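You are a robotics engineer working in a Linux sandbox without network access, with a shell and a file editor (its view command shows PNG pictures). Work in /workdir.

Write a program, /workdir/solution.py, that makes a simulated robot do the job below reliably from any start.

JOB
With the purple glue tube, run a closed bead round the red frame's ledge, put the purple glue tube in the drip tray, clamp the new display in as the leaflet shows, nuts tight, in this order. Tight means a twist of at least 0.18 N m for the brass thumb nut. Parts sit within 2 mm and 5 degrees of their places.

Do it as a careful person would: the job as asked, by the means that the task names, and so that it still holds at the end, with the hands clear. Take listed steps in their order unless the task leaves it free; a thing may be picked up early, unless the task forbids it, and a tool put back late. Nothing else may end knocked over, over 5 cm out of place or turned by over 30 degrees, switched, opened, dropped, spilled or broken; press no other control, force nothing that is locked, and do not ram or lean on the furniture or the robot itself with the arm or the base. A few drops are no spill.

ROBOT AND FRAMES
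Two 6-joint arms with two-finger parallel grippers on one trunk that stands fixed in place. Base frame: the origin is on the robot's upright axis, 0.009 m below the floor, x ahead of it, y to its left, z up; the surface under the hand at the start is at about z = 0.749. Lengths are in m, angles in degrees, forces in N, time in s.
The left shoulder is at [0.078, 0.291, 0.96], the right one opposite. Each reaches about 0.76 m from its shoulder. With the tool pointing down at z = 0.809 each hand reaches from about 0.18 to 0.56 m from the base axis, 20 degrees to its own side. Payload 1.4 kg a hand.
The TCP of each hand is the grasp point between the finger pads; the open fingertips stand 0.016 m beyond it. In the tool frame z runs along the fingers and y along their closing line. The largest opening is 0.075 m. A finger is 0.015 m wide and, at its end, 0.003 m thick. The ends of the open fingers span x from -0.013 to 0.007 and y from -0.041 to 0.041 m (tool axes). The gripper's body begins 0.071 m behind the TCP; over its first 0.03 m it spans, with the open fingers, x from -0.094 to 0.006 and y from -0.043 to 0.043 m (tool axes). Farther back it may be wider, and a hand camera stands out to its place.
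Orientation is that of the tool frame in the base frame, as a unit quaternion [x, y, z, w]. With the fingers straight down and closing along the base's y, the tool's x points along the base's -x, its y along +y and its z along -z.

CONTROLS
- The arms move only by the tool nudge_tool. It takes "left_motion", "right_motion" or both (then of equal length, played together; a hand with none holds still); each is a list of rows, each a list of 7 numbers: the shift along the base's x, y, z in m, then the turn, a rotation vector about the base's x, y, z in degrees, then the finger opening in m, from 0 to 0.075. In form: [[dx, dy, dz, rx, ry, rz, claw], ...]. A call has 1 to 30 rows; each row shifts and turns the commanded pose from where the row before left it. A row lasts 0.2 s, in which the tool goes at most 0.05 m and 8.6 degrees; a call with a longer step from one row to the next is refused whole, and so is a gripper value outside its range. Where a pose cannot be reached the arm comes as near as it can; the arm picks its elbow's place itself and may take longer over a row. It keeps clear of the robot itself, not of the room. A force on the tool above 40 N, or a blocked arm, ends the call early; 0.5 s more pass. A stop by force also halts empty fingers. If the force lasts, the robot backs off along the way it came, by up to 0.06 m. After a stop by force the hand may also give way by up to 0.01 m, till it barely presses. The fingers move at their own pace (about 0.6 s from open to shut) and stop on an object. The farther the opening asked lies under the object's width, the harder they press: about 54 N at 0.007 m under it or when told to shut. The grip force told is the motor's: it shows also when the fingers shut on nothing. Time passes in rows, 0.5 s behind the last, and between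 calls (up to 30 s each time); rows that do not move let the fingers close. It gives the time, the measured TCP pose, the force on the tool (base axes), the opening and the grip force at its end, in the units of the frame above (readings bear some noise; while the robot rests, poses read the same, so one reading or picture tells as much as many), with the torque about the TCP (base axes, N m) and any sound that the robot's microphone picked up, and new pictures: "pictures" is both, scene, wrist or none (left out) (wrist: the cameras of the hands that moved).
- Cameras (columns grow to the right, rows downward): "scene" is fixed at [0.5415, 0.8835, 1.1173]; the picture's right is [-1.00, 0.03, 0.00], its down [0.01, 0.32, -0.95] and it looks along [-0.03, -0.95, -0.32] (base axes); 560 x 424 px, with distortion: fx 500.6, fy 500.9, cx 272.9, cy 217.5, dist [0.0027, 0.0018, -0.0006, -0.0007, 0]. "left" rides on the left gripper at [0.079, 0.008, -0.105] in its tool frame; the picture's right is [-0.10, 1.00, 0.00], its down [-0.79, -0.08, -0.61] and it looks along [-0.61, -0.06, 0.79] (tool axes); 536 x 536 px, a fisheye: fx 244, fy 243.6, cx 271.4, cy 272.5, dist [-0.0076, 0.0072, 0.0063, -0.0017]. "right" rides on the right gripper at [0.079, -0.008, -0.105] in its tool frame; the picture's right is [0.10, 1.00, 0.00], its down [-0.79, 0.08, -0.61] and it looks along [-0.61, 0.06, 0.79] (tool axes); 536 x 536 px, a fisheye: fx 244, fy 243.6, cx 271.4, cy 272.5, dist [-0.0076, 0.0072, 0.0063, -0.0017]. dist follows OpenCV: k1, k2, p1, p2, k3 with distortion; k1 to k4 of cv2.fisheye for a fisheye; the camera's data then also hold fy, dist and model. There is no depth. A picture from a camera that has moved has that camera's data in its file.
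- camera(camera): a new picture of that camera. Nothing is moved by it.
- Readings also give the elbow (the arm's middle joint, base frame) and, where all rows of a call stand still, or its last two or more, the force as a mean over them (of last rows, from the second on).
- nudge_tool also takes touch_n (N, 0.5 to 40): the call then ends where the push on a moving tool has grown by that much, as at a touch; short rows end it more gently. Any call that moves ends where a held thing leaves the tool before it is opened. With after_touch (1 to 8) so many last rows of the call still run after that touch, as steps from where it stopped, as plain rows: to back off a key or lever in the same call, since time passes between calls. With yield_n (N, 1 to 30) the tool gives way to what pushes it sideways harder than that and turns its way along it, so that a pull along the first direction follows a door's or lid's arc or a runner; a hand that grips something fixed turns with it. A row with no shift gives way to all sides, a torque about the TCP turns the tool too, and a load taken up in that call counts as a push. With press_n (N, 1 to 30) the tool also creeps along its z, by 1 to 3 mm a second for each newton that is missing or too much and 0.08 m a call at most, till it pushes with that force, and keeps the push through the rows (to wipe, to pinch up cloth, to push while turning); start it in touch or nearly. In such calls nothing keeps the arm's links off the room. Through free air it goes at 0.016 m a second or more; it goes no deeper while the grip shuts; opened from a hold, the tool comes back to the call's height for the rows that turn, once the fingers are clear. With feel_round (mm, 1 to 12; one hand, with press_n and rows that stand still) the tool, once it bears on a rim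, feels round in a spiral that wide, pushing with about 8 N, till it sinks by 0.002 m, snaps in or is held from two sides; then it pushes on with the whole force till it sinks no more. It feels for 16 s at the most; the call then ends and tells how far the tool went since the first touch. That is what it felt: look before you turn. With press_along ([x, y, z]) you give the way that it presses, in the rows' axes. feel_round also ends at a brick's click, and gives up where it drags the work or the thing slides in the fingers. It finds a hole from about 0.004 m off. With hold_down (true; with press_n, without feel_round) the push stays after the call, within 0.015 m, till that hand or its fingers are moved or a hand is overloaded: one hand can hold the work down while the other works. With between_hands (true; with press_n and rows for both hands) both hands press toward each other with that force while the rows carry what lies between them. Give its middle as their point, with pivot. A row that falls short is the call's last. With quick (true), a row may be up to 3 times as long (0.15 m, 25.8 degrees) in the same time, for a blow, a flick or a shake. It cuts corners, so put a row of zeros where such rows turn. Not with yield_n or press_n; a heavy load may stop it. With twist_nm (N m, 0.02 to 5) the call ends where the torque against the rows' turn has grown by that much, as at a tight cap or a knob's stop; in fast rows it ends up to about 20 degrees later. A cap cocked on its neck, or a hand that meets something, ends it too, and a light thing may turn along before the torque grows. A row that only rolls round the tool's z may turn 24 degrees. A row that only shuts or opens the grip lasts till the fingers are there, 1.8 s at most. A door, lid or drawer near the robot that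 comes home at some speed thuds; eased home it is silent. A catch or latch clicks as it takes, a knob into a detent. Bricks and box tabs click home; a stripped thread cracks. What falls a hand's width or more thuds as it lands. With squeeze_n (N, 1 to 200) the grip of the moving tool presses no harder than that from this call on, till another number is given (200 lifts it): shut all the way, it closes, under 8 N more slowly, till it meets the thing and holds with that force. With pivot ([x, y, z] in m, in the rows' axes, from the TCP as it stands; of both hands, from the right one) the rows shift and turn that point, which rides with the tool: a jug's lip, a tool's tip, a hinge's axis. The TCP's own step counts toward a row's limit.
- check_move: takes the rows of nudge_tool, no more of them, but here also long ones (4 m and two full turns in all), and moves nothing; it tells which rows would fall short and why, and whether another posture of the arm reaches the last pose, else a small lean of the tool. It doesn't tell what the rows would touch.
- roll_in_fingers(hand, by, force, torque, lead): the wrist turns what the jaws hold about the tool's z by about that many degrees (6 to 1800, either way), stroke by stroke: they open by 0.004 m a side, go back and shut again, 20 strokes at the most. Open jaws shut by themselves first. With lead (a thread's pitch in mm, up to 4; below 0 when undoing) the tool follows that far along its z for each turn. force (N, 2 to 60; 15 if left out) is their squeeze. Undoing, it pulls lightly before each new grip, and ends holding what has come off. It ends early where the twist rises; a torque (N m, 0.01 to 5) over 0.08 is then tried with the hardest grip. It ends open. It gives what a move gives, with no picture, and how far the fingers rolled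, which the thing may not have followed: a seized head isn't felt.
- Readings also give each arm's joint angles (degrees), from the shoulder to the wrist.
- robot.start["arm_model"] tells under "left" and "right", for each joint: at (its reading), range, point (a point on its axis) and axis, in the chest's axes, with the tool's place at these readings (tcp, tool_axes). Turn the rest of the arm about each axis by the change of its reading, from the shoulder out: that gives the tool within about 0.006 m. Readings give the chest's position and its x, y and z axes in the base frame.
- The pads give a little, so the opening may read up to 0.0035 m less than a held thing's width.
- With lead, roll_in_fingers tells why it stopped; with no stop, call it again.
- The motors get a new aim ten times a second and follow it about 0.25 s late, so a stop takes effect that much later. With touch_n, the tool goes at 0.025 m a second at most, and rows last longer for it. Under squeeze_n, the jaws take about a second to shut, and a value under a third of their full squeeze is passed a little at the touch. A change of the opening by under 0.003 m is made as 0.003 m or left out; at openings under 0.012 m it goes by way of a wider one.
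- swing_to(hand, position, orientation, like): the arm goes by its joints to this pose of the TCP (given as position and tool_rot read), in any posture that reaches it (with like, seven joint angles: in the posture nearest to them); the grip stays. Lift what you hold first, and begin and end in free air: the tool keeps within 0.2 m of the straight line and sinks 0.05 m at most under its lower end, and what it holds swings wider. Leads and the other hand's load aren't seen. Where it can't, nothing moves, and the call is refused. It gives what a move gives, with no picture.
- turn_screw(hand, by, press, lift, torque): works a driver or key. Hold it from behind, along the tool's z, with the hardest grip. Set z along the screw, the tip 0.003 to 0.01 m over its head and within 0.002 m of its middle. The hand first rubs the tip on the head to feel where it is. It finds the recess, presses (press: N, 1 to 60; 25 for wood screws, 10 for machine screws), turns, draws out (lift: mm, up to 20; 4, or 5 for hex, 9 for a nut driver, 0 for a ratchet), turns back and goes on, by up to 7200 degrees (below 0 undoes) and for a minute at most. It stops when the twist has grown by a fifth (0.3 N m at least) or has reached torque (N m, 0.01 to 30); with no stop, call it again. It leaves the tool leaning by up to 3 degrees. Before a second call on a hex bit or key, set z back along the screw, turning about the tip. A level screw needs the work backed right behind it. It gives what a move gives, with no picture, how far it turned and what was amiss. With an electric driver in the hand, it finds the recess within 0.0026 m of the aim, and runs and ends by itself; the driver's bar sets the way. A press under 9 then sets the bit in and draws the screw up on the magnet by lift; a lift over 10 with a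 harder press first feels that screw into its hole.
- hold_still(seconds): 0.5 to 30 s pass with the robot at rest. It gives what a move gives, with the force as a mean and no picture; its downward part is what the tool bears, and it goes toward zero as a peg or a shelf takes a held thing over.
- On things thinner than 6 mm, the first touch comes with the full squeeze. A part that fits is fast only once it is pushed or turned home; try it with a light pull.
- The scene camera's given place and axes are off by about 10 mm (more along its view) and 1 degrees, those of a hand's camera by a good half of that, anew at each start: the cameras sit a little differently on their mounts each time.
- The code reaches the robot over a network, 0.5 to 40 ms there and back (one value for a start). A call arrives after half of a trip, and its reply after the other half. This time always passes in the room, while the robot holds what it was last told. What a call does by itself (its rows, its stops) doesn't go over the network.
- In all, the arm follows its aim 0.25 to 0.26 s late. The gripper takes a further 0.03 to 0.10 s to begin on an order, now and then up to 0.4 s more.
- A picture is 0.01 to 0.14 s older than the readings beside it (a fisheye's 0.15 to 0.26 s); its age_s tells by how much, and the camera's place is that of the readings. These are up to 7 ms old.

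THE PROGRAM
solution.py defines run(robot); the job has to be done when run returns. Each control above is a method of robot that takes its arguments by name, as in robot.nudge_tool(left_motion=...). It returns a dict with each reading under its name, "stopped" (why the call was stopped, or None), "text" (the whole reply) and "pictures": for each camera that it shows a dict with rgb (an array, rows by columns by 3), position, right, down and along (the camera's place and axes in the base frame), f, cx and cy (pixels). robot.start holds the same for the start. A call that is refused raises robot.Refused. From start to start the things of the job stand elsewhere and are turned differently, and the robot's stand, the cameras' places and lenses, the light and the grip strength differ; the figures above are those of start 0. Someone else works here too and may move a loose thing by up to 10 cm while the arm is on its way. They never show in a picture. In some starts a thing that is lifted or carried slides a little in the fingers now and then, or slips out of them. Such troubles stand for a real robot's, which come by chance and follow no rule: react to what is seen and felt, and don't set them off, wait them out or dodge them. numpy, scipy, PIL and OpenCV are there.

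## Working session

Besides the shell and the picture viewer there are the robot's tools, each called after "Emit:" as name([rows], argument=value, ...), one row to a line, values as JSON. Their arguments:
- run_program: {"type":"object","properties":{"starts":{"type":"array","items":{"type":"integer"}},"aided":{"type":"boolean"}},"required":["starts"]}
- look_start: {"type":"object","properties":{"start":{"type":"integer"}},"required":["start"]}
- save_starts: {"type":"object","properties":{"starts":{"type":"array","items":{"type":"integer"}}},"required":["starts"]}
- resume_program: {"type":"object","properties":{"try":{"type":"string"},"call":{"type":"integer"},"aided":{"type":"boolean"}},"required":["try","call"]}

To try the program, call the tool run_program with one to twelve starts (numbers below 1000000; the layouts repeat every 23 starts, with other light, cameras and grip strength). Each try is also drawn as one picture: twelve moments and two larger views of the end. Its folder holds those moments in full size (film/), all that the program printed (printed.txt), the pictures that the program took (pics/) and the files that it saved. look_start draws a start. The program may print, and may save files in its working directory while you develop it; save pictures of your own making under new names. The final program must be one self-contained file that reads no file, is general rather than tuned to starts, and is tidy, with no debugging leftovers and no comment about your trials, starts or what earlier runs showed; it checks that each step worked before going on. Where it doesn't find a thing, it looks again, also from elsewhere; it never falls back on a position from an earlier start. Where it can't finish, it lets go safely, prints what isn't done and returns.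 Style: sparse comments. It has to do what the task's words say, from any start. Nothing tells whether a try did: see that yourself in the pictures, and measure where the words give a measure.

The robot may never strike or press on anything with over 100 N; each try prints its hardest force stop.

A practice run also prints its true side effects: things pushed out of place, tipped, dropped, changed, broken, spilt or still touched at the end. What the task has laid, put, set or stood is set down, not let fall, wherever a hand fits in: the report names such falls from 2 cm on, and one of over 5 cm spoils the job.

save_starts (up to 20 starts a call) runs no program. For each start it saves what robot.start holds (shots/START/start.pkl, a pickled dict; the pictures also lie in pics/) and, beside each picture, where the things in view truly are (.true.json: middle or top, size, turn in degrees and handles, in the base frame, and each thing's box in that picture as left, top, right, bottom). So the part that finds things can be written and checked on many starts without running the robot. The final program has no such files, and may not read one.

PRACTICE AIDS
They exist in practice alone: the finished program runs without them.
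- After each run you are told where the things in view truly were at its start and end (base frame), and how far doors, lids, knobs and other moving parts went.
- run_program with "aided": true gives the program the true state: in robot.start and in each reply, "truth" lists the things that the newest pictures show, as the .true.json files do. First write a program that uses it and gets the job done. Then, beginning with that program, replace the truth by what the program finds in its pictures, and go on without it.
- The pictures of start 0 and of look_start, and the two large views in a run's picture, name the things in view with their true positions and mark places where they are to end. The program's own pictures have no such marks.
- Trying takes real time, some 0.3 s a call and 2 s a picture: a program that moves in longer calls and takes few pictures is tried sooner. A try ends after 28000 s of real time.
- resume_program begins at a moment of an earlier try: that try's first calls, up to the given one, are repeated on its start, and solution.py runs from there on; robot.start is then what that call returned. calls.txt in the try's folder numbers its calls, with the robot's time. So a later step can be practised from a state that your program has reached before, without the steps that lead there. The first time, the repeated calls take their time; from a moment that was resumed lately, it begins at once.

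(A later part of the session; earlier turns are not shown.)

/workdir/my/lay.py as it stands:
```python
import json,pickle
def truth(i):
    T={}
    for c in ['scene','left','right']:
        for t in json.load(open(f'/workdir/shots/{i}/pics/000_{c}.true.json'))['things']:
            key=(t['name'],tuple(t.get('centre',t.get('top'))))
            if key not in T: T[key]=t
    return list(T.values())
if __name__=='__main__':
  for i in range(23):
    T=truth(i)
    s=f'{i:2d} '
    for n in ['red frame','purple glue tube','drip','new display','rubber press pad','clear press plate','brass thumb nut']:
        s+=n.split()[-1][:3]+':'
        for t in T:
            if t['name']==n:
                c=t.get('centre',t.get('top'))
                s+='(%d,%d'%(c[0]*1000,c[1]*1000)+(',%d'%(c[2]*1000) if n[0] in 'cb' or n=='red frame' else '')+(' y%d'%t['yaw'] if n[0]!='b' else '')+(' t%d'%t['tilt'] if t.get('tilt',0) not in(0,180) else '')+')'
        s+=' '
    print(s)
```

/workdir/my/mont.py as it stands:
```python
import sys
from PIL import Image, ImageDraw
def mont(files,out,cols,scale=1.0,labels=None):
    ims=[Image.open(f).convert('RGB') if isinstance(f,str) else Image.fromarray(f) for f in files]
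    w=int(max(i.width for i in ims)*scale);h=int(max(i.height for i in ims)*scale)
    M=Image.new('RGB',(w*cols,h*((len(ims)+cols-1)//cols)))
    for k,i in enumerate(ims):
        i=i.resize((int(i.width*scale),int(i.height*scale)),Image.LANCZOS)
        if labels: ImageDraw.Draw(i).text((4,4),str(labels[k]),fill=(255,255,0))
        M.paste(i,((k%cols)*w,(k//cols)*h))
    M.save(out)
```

View /workdir/start0/pics/000_scene.png

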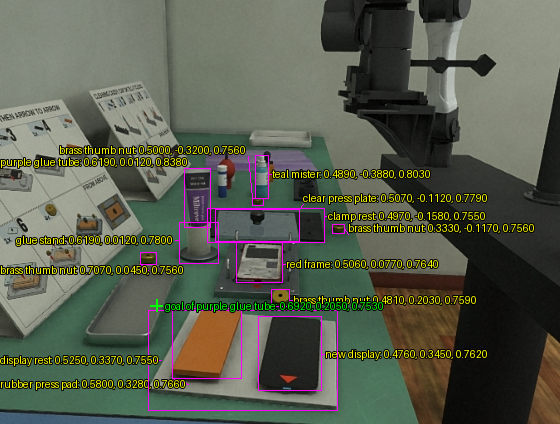

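View /workdir/start0/pics/000_left.png

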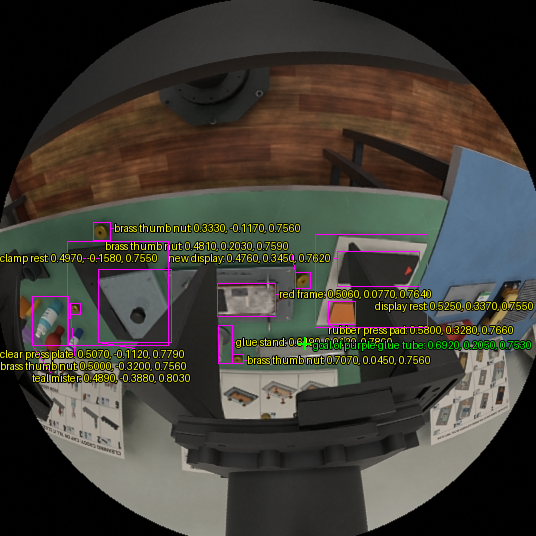

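View /workdir/start0/pics/000_right.png

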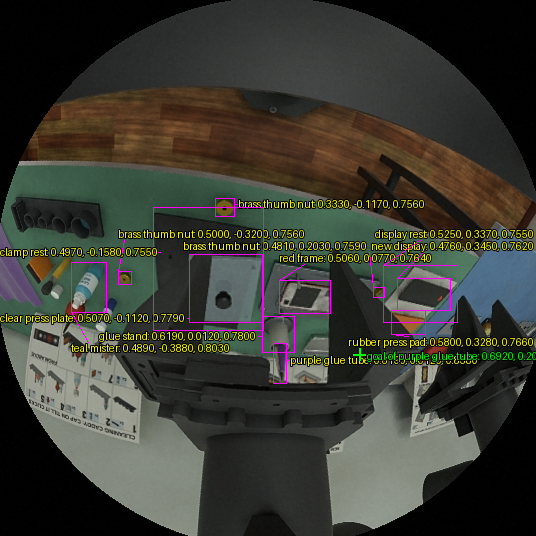

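```bash
cd /workdir && python my/lay.py && cat shots/0/pics/000_scene.true.json | head -c 5000
```

```text
 0 fra:(506,77,764 y174) tub:(619,12 y13) dri:(692,205 y-94) dis:(476,345 y170) pad:(580,328 y-100) pla:(507,-112,779 y179 t5) nut:(481,203,759 t28)(707,45,756)(333,-117,756)(500,-320,756) 
 1 fra:(446,-7,755 y175) tub:(590,-12 y0) dri:(631,168 y-95) dis:(383,225 y-172) pad:(487,240 y-82) pla:(521,-238,769 y-47) nut:(304,-279,752)(334,-46,746)(486,-397,746)(265,-220,746) 
 2 fra:(431,-45,746 y179) tub:(613,-109 y-17) dri:(584,172 y-80) dis:(331,164 y179) pad:(436,163 y-91) pla:(597,-296,756 y112 t7) nut:(286,-341,738)(350,-168,738)(388,-292,744)(524,-76,738) 
 3 fra:(531,88,763 y-177) tub:(665,82 y-24) dri:(713,290 y-96) dis:(428,310 y-168) pad:(531,332 y-78) pla:(692,-130,774 y-16 t5) nut:(407,129,755)(407,-213,755)(426,-4,755)(418,-307,755) 
 4 fra:(394,83,750 y176) tub:(542,17 y-1) dri:(555,297 y-101) dis:(314,338 y163) pad:(414,308 y-107) pla:(535,-144,761 y-100 t7) nut:(300,103,741)(250,117,741)(293,-69,747)(461,-297,741) 
 5 fra:(524,125,754 y-178) tub:(708,135 y-2) dri:(682,348 y-82) dis:(414,364 y-177) pad:(519,369 y-87) pla:(661,-105,767 y-121 t6) nut:(430,107,746)(439,43,746)(365,-161,746)(460,-269,746) 
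 6 fra:(386,44,754 y-179) tub:(545,46 y1) dri:(548,248 y-88) dis:(305,302 y-176) pad:(410,309 y-86) pla:(455,-274,763 y-3 t7) nut:(555,-69,745)(294,-2,745)(437,-92,751)(337,-341,745) 
 7 fra:(492,-54,765 y174) tub:(639,-89 y-32) dri:(688,172 y-93) dis:(447,209 y168) pad:(550,188 y-102) pla:(579,-314,779 y-23) nut:(378,-2,756)(371,-95,756)(370,-381,762)(410,-413,757 t6) 
 8 fra:(528,149,751 y-177) tub:(709,163 y-28) dri:(698,374 y-83) dis:(449,401 y175) pad:(553,391 y-95) pla:(685,-50,761 y-176 t5) nut:(384,220,742)(540,-134,748)(453,55,742)(524,-243,742) 
 9 fra:(432,-32,749 y180) tub:(552,-51 y-33) dri:(603,196 y-96) dis:(364,206 y-178) pad:(469,209 y-88) pla:(519,-345,760 y-122 t5) nut:(282,-22,740)(288,-157,740)(343,-96,740)(544,-138,740) 
10 fra:(473,112,758 y-176) tub:(628,57 y-14) dri:(630,310 y-88) dis:(392,338 y-165) pad:(493,365 y-75) pla:(611,-190,768 y-84 t6) nut:(486,-27,755)(477,-134,755)(391,-67,755)(386,20,749) 
11 fra:(435,145,762 y-177) tub:(564,116 y2) dri:(638,289 y-87) dis:(374,383 y-173) pad:(478,396 y-83) pla:(530,-164,774 y103 t6) nut:(277,-43,753)(521,5,754 t7)(646,-29,753)(312,75,753) 
12 fra:(508,63,748 y173) tub:(706,37 y16) dri:(694,295 y87) dis:(451,308 y170) pad:(555,291 y-100) pla:(647,-187,759 y144 t5) nut:(421,55,740)(341,-39,740)(404,-231,746)(521,-308,740) 
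13 fra:(448,56,757 y175) tub:(616,-31 y4) dri:(617,151 y-78) dis:(359,303 y174) pad:(463,292 y-96) pla:(574,-184,772 y-12) nut:(341,-321,749)(316,84,749)(297,-178,749)(451,-92,755) 
14 fra:(427,-110,760 y173) tub:(525,-152 y-45) dri:(596,18 y-97) dis:(371,141 y162) pad:(471,109 y-108) pla:(531,-372,771 y100 t6) nut:(418,-514,752)(334,-207,752)(293,-21,752)(357,-34,752) 
15 fra:(481,-43,753 y174) tub:(664,-58 y-34) dri:(660,130 y-94) dis:(410,207 y166) pad:(512,181 y-104) pla:(686,-264,763 y-14 t5) nut:(424,-351,750)(564,-48,744)(400,12,744)(306,-297,744) 
16 fra:(392,15,754 y175) tub:(556,-89 y-22) dri:(592,101 y-109) dis:(347,254 y-176) pad:(452,261 y-86) pla:(397,-209,769 y-99) nut:(308,-59,749 t28)(338,-347,746)(586,-194,746)(278,-181,752) 
17 fra:(487,-5,755 y-177) tub:(671,-72 y-5) dri:(643,126 y82) dis:(386,244 y176) pad:(491,236 y-94) pla:(465,-221,769 y-91 t10) nut:(407,17,749 t23)(397,-372,747)(399,75,747)(387,-92,747) 
18 fra:(480,-39,765 y174) tub:(626,-120 y-45) dri:(668,141 y-93) dis:(423,176 y177) pad:(528,170 y-93) pla:(586,-299,777 y155 t6) nut:(404,-26,759 t28)(393,-405,756)(443,-184,762)(351,-52,756) 
19 fra:(433,156,754 y-173) tub:(575,121 y40) dri:(606,334 y-79) dis:(316,361 y-165) pad:(418,389 y-75) pla:(586,-134,766 y152 t6) nut:(360,76,746)(353,-215,746)(456,-210,746)(674,51,746) 
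20 fra:(426,59,746 y177) tub:(586,61 y-1) dri:(603,240 y-99) dis:(325,276 y173) pad:(429,264 y-96) pla:(581,-237,758 y87 t8) nut:(287,-10,738)(537,-33,738)(265,-118,738)(357,-242,744) 
21 fra:(411,48,754 y-179) tub:(571,-9 y-19) dri:(555,175 y-73) dis:(298,295 y179) pad:(403,293 y-91) pla:(541,-160,768 y13 t7) nut:(346,-326,745)(286,-42,745)(272,-234,745)(314,129,745) 
22 fra:(389,98,757 y180) tub:(508,91 y12) dri:(559,288 y-90) dis:(333,304 y-172) pad:(437,319 y-82) pla:(494,-188,771 y-111 t7) nut:(310,22,748)(250,-140,748)(245,-246,748)(297,97,748) 
{"time_s": 0.0, "things": [{"name": "purple glue tube", "centre": [0.619, 0.012, 0.838], "size": [0.046, 0.028, 0.153], "yaw": 13.0, "tilt": 180, "foot_top_z": [0.761, 0.914], "box": [184, 168, 210, 227]}, {"name": "red frame", "centre": [0.506, 0.077, 0.764], "size": [0.071, 0.156, 0.008], "yaw": 174.0, "tilt": 180, "foot_top_z": [0.76, 0.768], "box": [236, 242, 282, 282]}, {"name": "drip", "top": [0.692, 0.205, 0.753], "size": [0.214, 0.079], "yaw": -94.0}, {"name": "new display", "centre": [0.476, 0.345, 0.762], "size": [0.068, 0.153, 0.003], "yaw": 170.0, "tilt": 180, "foot_top_z": [0.761, 0.763], "box": [258, 316, 321, 390]}, {"name": "rubber press pad", "centre": [0.58, 0.328, 0.766], "size": [0.144, 0.056, 0.008], "yaw": -100.0, "tilt": 0, "foot_top_z": [0.762, 0.77], "box": [172, 308, 241, 378]}, {"name": "clear press plate", "centre": [0.507, -0.112, 0.779], "size": [0.168, 0.124, 0.035], "yaw": 179.0, "tilt": 5, "foot_top_z": [0.754, 0.804], "box": [215, 209, 299, 241]}, {"name": "brass thumb nut", "centre": [0.481, 0.203, 0.759], "size": [0.026, 0.026, 0.014], "yaw": -50.0, "tilt": 28, "foot_top_z": [0.744, 0.773], "box": [271, 289, 289, 306]}, {"name": "brass thumb nut", "centre": [0.707, 0.045, 0.756], "size":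 [0.026, 0.026, 0.014], "yaw": -76.0, "tilt": 0, "foot_top_z": [0.749, 0.763], "box": [140, 252, 156, 264]}, {"name": "brass thumb nut", "centre": [0.333, -0.117, 0.756], "size": [0.026, 0.026, 0.014], "yaw": 22.0, "tilt": 0, "foot_top_z": [0.749, 0.763], "box": [332, 224, 344, 233]}, {"name": "brass thumb nut", "centre": [0.5, -0.32, 0.756], "size": [0.026, 0.026, 0.014], "yaw": -46.0, "tilt": 0, "foot_top_z": [0.749, 0.763], "box": [252, 198, 263, 205]}, {"name": "clamp rest", "centre": [0.497, -0.158, 0.755], "size": [0.18, 0.27, 0.013], "yaw": -96.0, "tilt": 0, "foot_top_z": [0.749, 0.762], "box": [207, 208, 324, 242]}, {"name": "display rest", "centre": [0.525, 0.337, 0.755], "size": [0.18, 0.21, 0.013], "yaw": -100.0, "tilt": 0, "foot_top_z": [0.749, 0.762], "box": [148, 310, 337, 410]}, {"name": "glue stand", "centre": [0.619, 0.012, 0.78], "size": [0.07, 0.07, 0.062], "yaw": -77.0, "tilt": 0, "foot_top_z": [0.749, 0.811], "box": [179, 222, 218, 263]}, {"name": "teal mister", "centre": [0.489, -0.388, 0.803], "size": [0.033, 0.033, 0.109], "yaw": -96.0, "tilt": 0, "foot_top_z": [0.749, 0.858], "box": [255, 155, 268, 198]}]}
```

```bash
cd /workdir && cat my/t9.py my/t11.py my/t15.py my/e4.py my/e3.py
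```

```text
exec(open('my/com.py').read())
N=dict(bx=65.6,by=111.2,bh=0.5,fx=0,fy=0,fa=0,rx=35,ry=77.5,rz=7,rr=8,tz=6,k0=-28.5,k1=27.5,k2=-56.5,k3=-9,s0=14,s1=26.5,s2=-69.8,s3=-57,g0=-28.5,g1=-10,g2=3.5,g3=31.3,a0=88,a1=99,a2=9.5)
K=list(N);g0=np.array(list(N.values()),float)
def ln(P,ns,tint,kind=STEP,drop=0):
    return np.concatenate([strand([a,b],None,tint,kind,drop,spacing=norm(np.subtract(a,b))/n) for a,b,n in zip(P,np.roll(P,-1,0),ns) if n])
def model(g):
    p=dict(zip(K,g/1000))
    rect=lambda k:np.array([[p[k+'1'],p[k+'3'],p['tz']],[p[k+'0'],p[k+'3'],p['tz']],[p[k+'0'],p[k+'2'],p['tz']],[p[k+'1'],p[k+'2'],p['tz']]])
    fr=np.concatenate([ln(rounded(p['rx'],p['ry'],p['rz'],p['rr']),[1,1,1,1,16,1,1,1,1,40]*2,RED,RIDGE),ln(rect('k'),[22,18]*2,LIGHT),ln(rect('s'),[0,4,5,4],LIGHT),ln(rect('g'),[7,0,7,10],LIGHT)])
    fr['at']=apply(pose((p['fx'],p['fy'],0),rot(Z*p['fa']*10)),fr['at'])
    return np.concatenate([ln(rounded(p['bx'],p['by']),[40,60]*2,np.array([-.5,.65,-.5]),drop=p['bh']),fr,ln(np.array([[p['a2'],p['a0'],0],[0,p['a1'],0],[-p['a2'],p['a0'],0]]),[5,5,0],-RED)])
if __name__=='__main__':
  D=[];E=model(g0)
  for s in [17,21,1,16]:
    st,V,tr=load6(s);H=mounts(st)
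    f=tr['red frame'];B=pose(np.array(f['centre'])-[0,0,.004],rot(Z*rad(f['yaw']+180)))
    for k,v in enumerate(V):
        balance(v);hide(v,inv(H[v.side]),gripper_solids(v.o[v.side+'_opening']))
        v.tool=toolpose(v.o,v.side);v.H=H[v.side];v.B=B;v.s=s;v.k=k
        C=v.tool@v.H
        best=max((Fit([(v,C)],E,B@pose(d),(20,20,20,5,5,5),(16,8,4,2),B) for d in [(0,0,0),(0,.015,0),(0,-.015,0),(.012,0,0),(-.012,0,0)]),key=lambda f:f.count)
        v.o.pop('pictures');v.rgb=v.rgb.astype(np.float32)
        if best.support>.6 and best.count>200 and norm((inv(C)@B)[:3,3])<.3: D.append([v,inv(C)@best.pose])
    print(s,len(D))
  pickle.dump([(v.__dict__,T) for v,T in D],open('/tmp/D.pkl','wb'))
exec(open('my/com.py').read())
D=pickle.load(open('/tmp/D.pkl','rb'))
P=[]
for s in [17,21,1,16]:
    st=pickle.load(open(f'shots/{s}/start.pkl','rb'))
    for side in ['left','right']:
        c=Chain(side,st)
        L=[(d,T) for d,T in D if d['s']==s and d['side']==side]
        true=np.array([d['B']@inv(T)@inv(d['H']) for d,T in L]);read=np.array([d['tool'] for d,T in L])
        q=np.array([c.joints(d['o']) for d,T in L]);qc=np.array([c.inverse(d['cmd']) for d,T in L])
        dp=(true-read)[:,:3,3]*1000;dr=np.array([deg(rotvec(a@inv(b))) for a,b in zip(true,read)])
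        qt=[c.inverse(t) for t in true];dq=np.array([deg(a-b) for a,b in zip(qt,q) if a is not None])
        print(s,side,len(L),'dp',dp.mean(0),dp.std(0),'dr',dr.mean(0),dr.std(0));print('    dq',dq.mean(0),dq.std(0))
        sg=np.sign(qc-q)
        for name,npar in [('off',11),('+back',17)]:
            def res(x):
                x=np.r_[x,np.zeros(17-len(x))];r=[]
                for (d,T),qq,g,R in zip(L,q,sg,read):
                    T=T.copy();T[:3,3]*=1+x[10]/100
                    A=d['B']@pose(x[6:9]/1000,rot(Z*rad(x[9])))@inv(T)@inv(d['H']);F=c.forward(qq+rad(x[:6]+g*x[11:17]))@inv(c.forward(qq))@R
                    r.append(np.r_[(A-F)[:3,3]*1000,deg(rotvec(A@inv(F)))*3])
                return np.r_[np.ravel(r),x[6:10]*2,x[11:]*.5]
            o=least_squares(res,np.zeros(npar),loss='soft_l1');r=o.fun[:6*len(L)].reshape(-1,6)/[1,1,1,3,3,3]
            print('   ',name,o.x[:6],o.x[6:11],o.x[11:],'res',r.std(0))
exec(open('my/com.py').read())
S=[[] for _ in range(6)];S2=[[] for _ in range(6)]
def fineq(c,o):
    q=c.joints(o);T=c.forward(q)
    J=np.array([(c.forward(q+1e-5*d)-T)[:3,3]/1e-5 for d in np.eye(6)]).T
    e=np.array(o[c.side+'_position'])-T[:3,3]
    return q+J.T@np.linalg.solve(J@J.T+np.eye(3)*.04,e),e
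for r in ['3','5','8']:
    st,log=pickle.load(open(f'runs/007_start{r}/log.pkl','rb'))
    c=Chain('left',st)
    Q=np.array([deg(fineq(c,l[2])[0]) for l in log[1:]]);A=np.array([l[0][1] for l in log[2:]]);B=np.diff(Q,axis=0)
    e=np.array([fineq(c,l[2])[1] for l in log])*1000;print(e.mean(0),e.std(0))
    for j in range(6):
        S[j].append((A[:,j],B[:,j]))
        prev=np.zeros(len(A));p=0
        for i in range(len(A)):
            prev[i]=p
            if abs(B[i,j])>.1: p=np.sign(B[i,j])
        if r=='3': same=prev==np.sign(A[:,j]);S2[j]=[(A[same,j],B[same,j]),(A[~same,j],B[~same,j])]
save([panel(S[j],f'j{j}',line=False) for j in range(6)]+[panel(S2[j],f'j{j} same/rev',line=False) for j in range(6)],'my/m0.png')
def run(robot):
    rng=np.random.default_rng(int(robot.start['left_position'][0]*1e4))
    side='left'
    a=A(robot,side)
    far=rng.random()
    q=a.c.inverse(pose((0.40+0.13*far,0.12,0.85),rot(Z*rad(-20))@rot(-Y*rad(10+10*far))@DOWN))
    print(far,deg(q))
    a.goq(q,15,tag='go');a.goq(q,5,tag='go')
    rest=rad([0.2,0.7,0.5,0.5,0.35,0.3]);lo=rad([0,0.3,0.3,0,0,0]);hi=rad([1.6,3.2,2.6,2.2,2.2,2.2])
    for k in range(200):
        qm=a.c.joints(a.log[-1][2])
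        sg=np.where(rng.random(6)<0.5,rng.choice([-1,1],6),np.sign(q-qm))
        on=rng.random(6)<0.7
        amp=rng.uniform(lo,hi)*sg*on
        qr=qm+sg*rest*on
        a.send([a.c.forward(qr),a.c.forward(qr+amp),a.c.forward(qr),a.c.forward(qr)],tag=('pulse',deg(amp)))
    pickle.dump((robot.start,a.log),open('log.pkl','wb'))
def ori(az,tilt,side=0): return rot(Z*rad(az))@rot(-Y*rad(tilt))@rot(X*rad(side))@DOWN
G=np.array([[0,-.04,.016],[0,.04,.016],[.095,0,-.09],[-.1,.06,-.06],[-.1,-.06,-.06],[0,.07,-.06],[0,-.07,-.06],[-.1,0,-.06],[-.05,.05,-.03],[-.05,-.05,-.03],[0,0,0]])
def run(robot):
    tr={t['name']:t for t in robot.start['truth']}
    f=np.array(tr['red frame']['centre']);tube=np.array(tr['purple glue tube']['centre'])
    arms={s:A(robot,s) for s in['left','right']}
    def park(a): 
        s=1 if a.side=='left' else -1
        T=a.cmd.copy();T[2,3]=max(T[2,3],0.95)
        if a.c.inverse(T) is not None: a.goq(a.c.inverse(T),6,tag='up')
        a.goq(a.c.inverse(pose((0.25,0.38*s,0.98),ori(20*s,5))),25,tag='park')
    park(arms['right'])
    rng=np.random.default_rng(1)
    for side,N in [('left',30),('right',22)]:
        a=arms[side]
        def free(T):
            P=apply(T,G)
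            return P[:,2].min()>f[2]+0.055 and not np.any((norm(P[:,:2]-tube[:2],axis=1)<0.06)&(P[:,2]<tube[2]+0.1))
        k=0
        while k<N:
            R=ori(rng.uniform(-130,130),rng.uniform(-10,35),rng.uniform(-20,20))
            tgt=f if k<N-8 else np.array(tr[(['new display','rubber press pad'][k%2] if side=='left' else 'clear press plate')]['centre'])
            p=tgt+[*rng.uniform(-.1,.1,2),rng.uniform(0.04,0.16)]
            T=pose(p,R);q=a.c.inverse(T)
            if q is None or (q<a.c.LOW+.05).any() or (q>a.c.HIGH-.05).any() or q[2]<-1.0: continue
            v=unit(apply(inv(T),tgt)-[.08,0,-.105])
            if v@unit([-.3,0,.95])<np.cos(rad(20)): continue
            q0=a.c.inverse(a.cmd)
            if not all(free(a.c.forward(q0+(q-q0)*t)) for t in np.linspace(.1,1,10)): continue
            n=int(min(27,max(6,deg(abs(q-q0).sum())/7)))
            a.claw=[0.075,0.075,0.05,0.025,0.0][k%5]
            try: a.send([a.c.forward(q0+(q-q0)*(i+1)/n) for i in range(n)]+[T]*3,tag='view',pictures='both' if k%4==0 else 'wrist')
            except robot.Refused as e: print(e); a.cmd=a.c.forward(q0)
            k+=1
        park(a)
    pickle.dump((robot.start,{s:arms[s].log for s in arms}),open('log.pkl','wb'))
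```

```bash
cd /workdir && python - <<'E'
import pickle
st,L=pickle.load(open('runs/006_start17/log.pkl','rb'))
for k,v in st.items():
    if k not in('pictures','text'): print(k,':',str(v)[:900])
l=L['left'][3]
print(l[2]['text'])
for k,v in l[2].items():
    if k not in('pictures','text'): print(k,':',str(v)[:300])
E
```

```text
stopped : None
clock : 0.0
left_position : [0.3068, 0.1274, 0.973]
left_tool_rot : [0.005, 1.0, -0.005, 0.001]
left_contact_force : [-0.3, -0.2, 0.5]
left_moment : [-0.03, 0.0, 0.0]
left_opening : 0.0749
left_finger_force : 0.0
left_joint angles : [30.6, 14.2, 0.0, 90.2, 75.3, 89.5, 29.9]
left_elbow : [0.1331, 0.257, 1.2159]
right_position : [0.3113, -0.1154, 0.9725]
right_tool_rot : [-0.007, 1.0, 0.003, 0.0]
right_contact_force : [-0.6, -0.4, 0.1]
right_moment : [-0.01, 0.0, 0.0]
right_opening : 0.0749
right_finger_force : 0.1
right_joint angles : [31.9, 16.6, 0.0, 87.2, 76.0, 89.6, 31.1]
right_elbow : [0.141, -0.2499, 1.2131]
chest position : [-0.0, 0.0, 0.9599]
chest axes : [[1.0, 0.0005, 0.0], [-0.0005, 1.0, 0.0], [0.0, 0.0, 1.0]]
truth : [{'name': 'purple glue tube', 'centre': [0.671, -0.072, 0.829], 'size': [0.046, 0.028, 0.153], 'yaw': -5.0, 'tilt': 180, 'foot_top_z': [0.752, 0.905]}, {'name': 'red frame', 'centre': [0.487, -0.005, 0.755], 'size': [0.071, 0.156, 0.008], 'yaw': -177.0, 'tilt': 180, 'foot_top_z': [0.751, 0.759]}, {'name': 'drip', 'top': [0.643, 0.126, 0.744], 'size': [0.214, 0.079], 'yaw': 82.0}, {'name': 'new display', 'centre': [0.386, 0.244, 0.753], 'size': [0.068, 0.153, 0.003], 'yaw': 176.0, 'tilt': 180, 'foot_top_z': [0.752, 0.754]}, {'name': 'rubber press pad', 'centre': [0.491, 0.236, 0.757], 'size': [0.144, 0.056, 0.008], 'yaw': -94.0, 'tilt': 0, 'foot_top_z': [0.753, 0.761]}, {'name': 'clear press plate', 'centre':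 [0.465, -0.221, 0.769], 'size': [0.168, 0.124, 0.035], 'yaw': -91.0, 'tilt': 10, 'foot_top_z': [0.74, 0.798]}, {'name': 'brass thumb nut', 'centre': [0.407, 0.017, 0.749], 'size': [0
arm_model : {'left': {'at': [30.56, 14.19, 0.0, 90.18, 75.27, 89.49, 29.91], 'range': [[-148.0, 173.0], [-88.0, 118.0], [0.0, 0.0], [2.0, 175.0], [-88.0, 88.0], [2.0, 178.0], [-118.0, 118.0]], 'point': [[0.06, 0.3, -0.0409], [0.0772, 0.2898, 0.0], [0.0772, 0.2898, 0.0], [0.1329, 0.2569, 0.256], [0.3501, 0.1287, 0.2533], [0.3845, 0.1084, 0.1796], [0.3506, 0.1281, 0.144]], 'axis': [[0.0, 0.0, -1.0], [0.5084, 0.8611, 0.0], [0.0, 0.0, 0.0], [0.5084, 0.8611, 0.0], [0.5084, 0.8611, 0.0], [0.8611, -0.5084, 0.0064], [-0.001, 0.0109, 0.9999]], 'slides': [False, False, False, False, False, False, False], 'tcp': [0.3067, 0.1271, 0.013], 'tool_axes': [[-0.9999, 0.0114, -0.0011], [0.0114, 0.9999, -0.0109], [0.001, -0.0109, -0.9999]]}, 'right': {'at': [31.89, 16.59, 0.0, 87.21, 76.0, 89.64, 31.11], 'range': [[-148.0, 173.0], [-88.0, 118.0], [0.0, 0.0], [2.0, 175.0], [-88.0, 88.0], [2.0, 178.0], [-118.0, 118.0]], 
clock: 27.6
left_position: [0.4765, -0.0312, 0.8593]
left_tool_rot: [0.337, 0.904, -0.211, 0.159]
left_contact_force: [-5.7, 4.3, 0.6]
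left_mean force: [-6.3, 3.38, -0.45]
left_moment: [0.01, -0.08, 0.01]
left_opening: 0.0251
left_finger_force: 0.1
left_joint angles: [32.8, 50.9, 0.0, 61.4, 43.4, 70.6, -3.8]
left_elbow: [0.2489, 0.178, 1.1259]
right_position: [0.2509, -0.3802, 0.9798]
right_tool_rot: [0.176, 0.984, -0.011, 0.038]
right_contact_force: [2.5, -0.6, 1.7]
right_mean force: [2.42, -0.28, 1.44]
right_moment: [-0.02, 0.06, -0.04]
right_opening: 0.0749
right_finger_force: 0.0
right_joint angles: [-22.1, -8.7, 0.0, 112.1, 72.2, 90.4, -1.7]
right_elbow: [0.0409, -0.2919, 1.2211]
left joints allow a turn about the tool's z of: [110.0, -120.0]
chest position: [-0.0, 0.0, 0.9599]
chest axes: [[1.0, 0.0, 0.0], [0.0, 1.0, 0.0], [0.0, 0.0, 1.0]]
stopped : None
clock : 27.6
left_position : [0.4765, -0.0312, 0.8593]
left_tool_rot : [0.337, 0.904, -0.211, 0.159]
left_contact_force : [-5.7, 4.3, 0.6]
left_mean force : [-6.3, 3.38, -0.45]
left_moment : [0.01, -0.08, 0.01]
left_opening : 0.0251
left_finger_force : 0.1
left_joint angles : [32.8, 50.9, 0.0, 61.4, 43.4, 70.6, -3.8]
left_elbow : [0.2489, 0.178, 1.1259]
right_position : [0.2509, -0.3802, 0.9798]
right_tool_rot : [0.176, 0.984, -0.011, 0.038]
right_contact_force : [2.5, -0.6, 1.7]
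right_mean force : [2.42, -0.28, 1.44]
right_moment : [-0.02, 0.06, -0.04]
right_opening : 0.0749
right_finger_force : 0.0
right_joint angles : [-22.1, -8.7, 0.0, 112.1, 72.2, 90.4, -1.7]
right_elbow : [0.0409, -0.2919, 1.2211]
left joints allow a turn about the tool's z of : [110.0, -120.0]
chest position : [-0.0, 0.0, 0.9599]
chest axes : [[1.0, 0.0, 0.0], [0.0, 1.0, 0.0], [0.0, 0.0, 1.0]]
truth : [{'name': 'purple glue tube', 'centre': [0.671, -0.072, 0.829], 'size': [0.046, 0.028, 0.153], 'yaw': -5.0, 'tilt': 180, 'foot_top_z': [0.752, 0.905]}, {'name': 'red frame', 'centre': [0.487, -0.005, 0.755], 'size': [0.071, 0.156, 0.008], 'yaw': -177.0, 'tilt': 180, 'foot_top_z': [0.751, 0.759]}, {'
```

```bash
cd /workdir && ls my pics runs runs/003* runs/002* 2>/dev/null | head -120
```

```text
my:
com.py
e1.py
e2.py
e3.py
e4.py
ebase.py
grip.pkl
kin.py
lay.py
m0.png
m1.png
mont.py
plot.py
t1.py
t10.py
t11.py
t12.py
t13.py
t14.py
t15.py
t2.py
t3.py
t4.py
t5.py
t6.py
t7.py
t8.py
t9.py

pics:

runs:
003_start0
004_start3
004_start5
005_start3
006_start1
006_start16
006_start17
006_start21
007_start3
007_start5
007_start8

runs/003_start0:
calls.txt
film
film.png
log.pkl
pics
printed.txt
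solution.py
```

```bash
cd /workdir && ls runs/003_start0/pics/*.png && python - <<'E'
import glob,sys
sys.path.insert(0,'my')
from mont import mont
from PIL import Image
import numpy as np
fs=sorted(glob.glob('runs/003_start0/pics/*.png'))
mont([np.array(Image.open(f).convert('RGB'))[::-1,::-1].copy() if 'scene' not in f else f for f in fs],'my/m0.png',6,0.5,[f.split('/')[-1] for f in fs])
E
```

```text
runs/003_start0/pics/000_left.png
runs/003_start0/pics/000_right.png
runs/003_start0/pics/000_scene.png
runs/003_start0/pics/001_left.png
runs/003_start0/pics/002_left.png
runs/003_start0/pics/004_left.png
runs/003_start0/pics/005_left.png
runs/003_start0/pics/009_left.png
runs/003_start0/pics/010_left.png
runs/003_start0/pics/010_scene.png
runs/003_start0/pics/011_left.png
runs/003_start0/pics/011_scene.png
runs/003_start0/pics/012_left.png
runs/003_start0/pics/012_scene.png
```

View /workdir/my/m0.png

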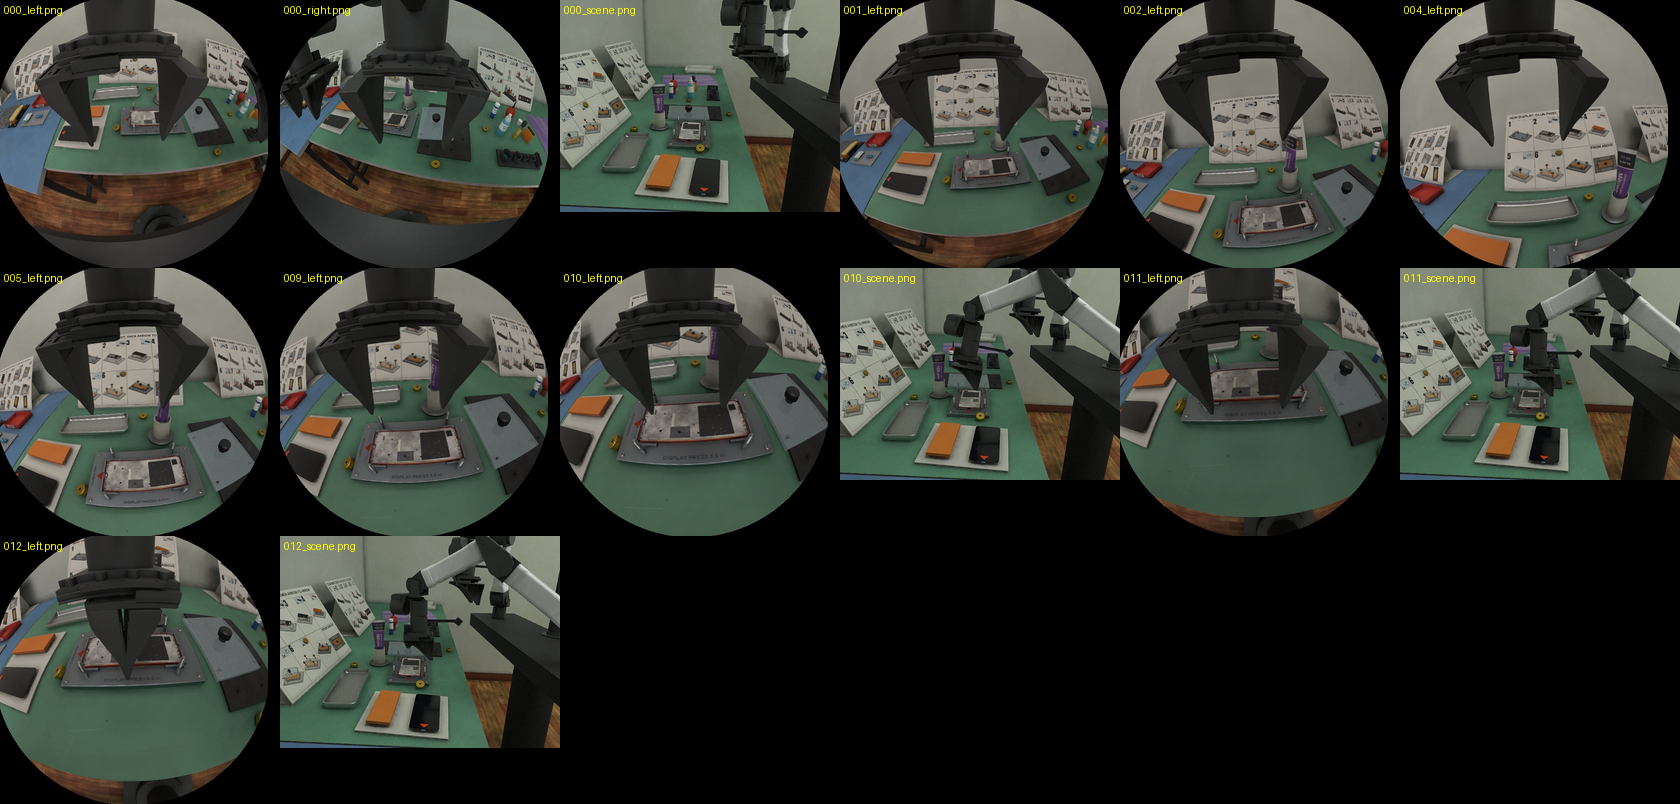

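```bash
cd /workdir && python - <<'E'
import cv2,numpy as np
a=cv2.imread('runs/003_start0/pics/004_left.png')[::-1,::-1]
cv2.imwrite('my/m0.png',cv2.resize(a[200:460,190:500],None,fx=4.5,fy=4.5,interpolation=cv2.INTER_CUBIC))
E
```

```text
(no output)
```

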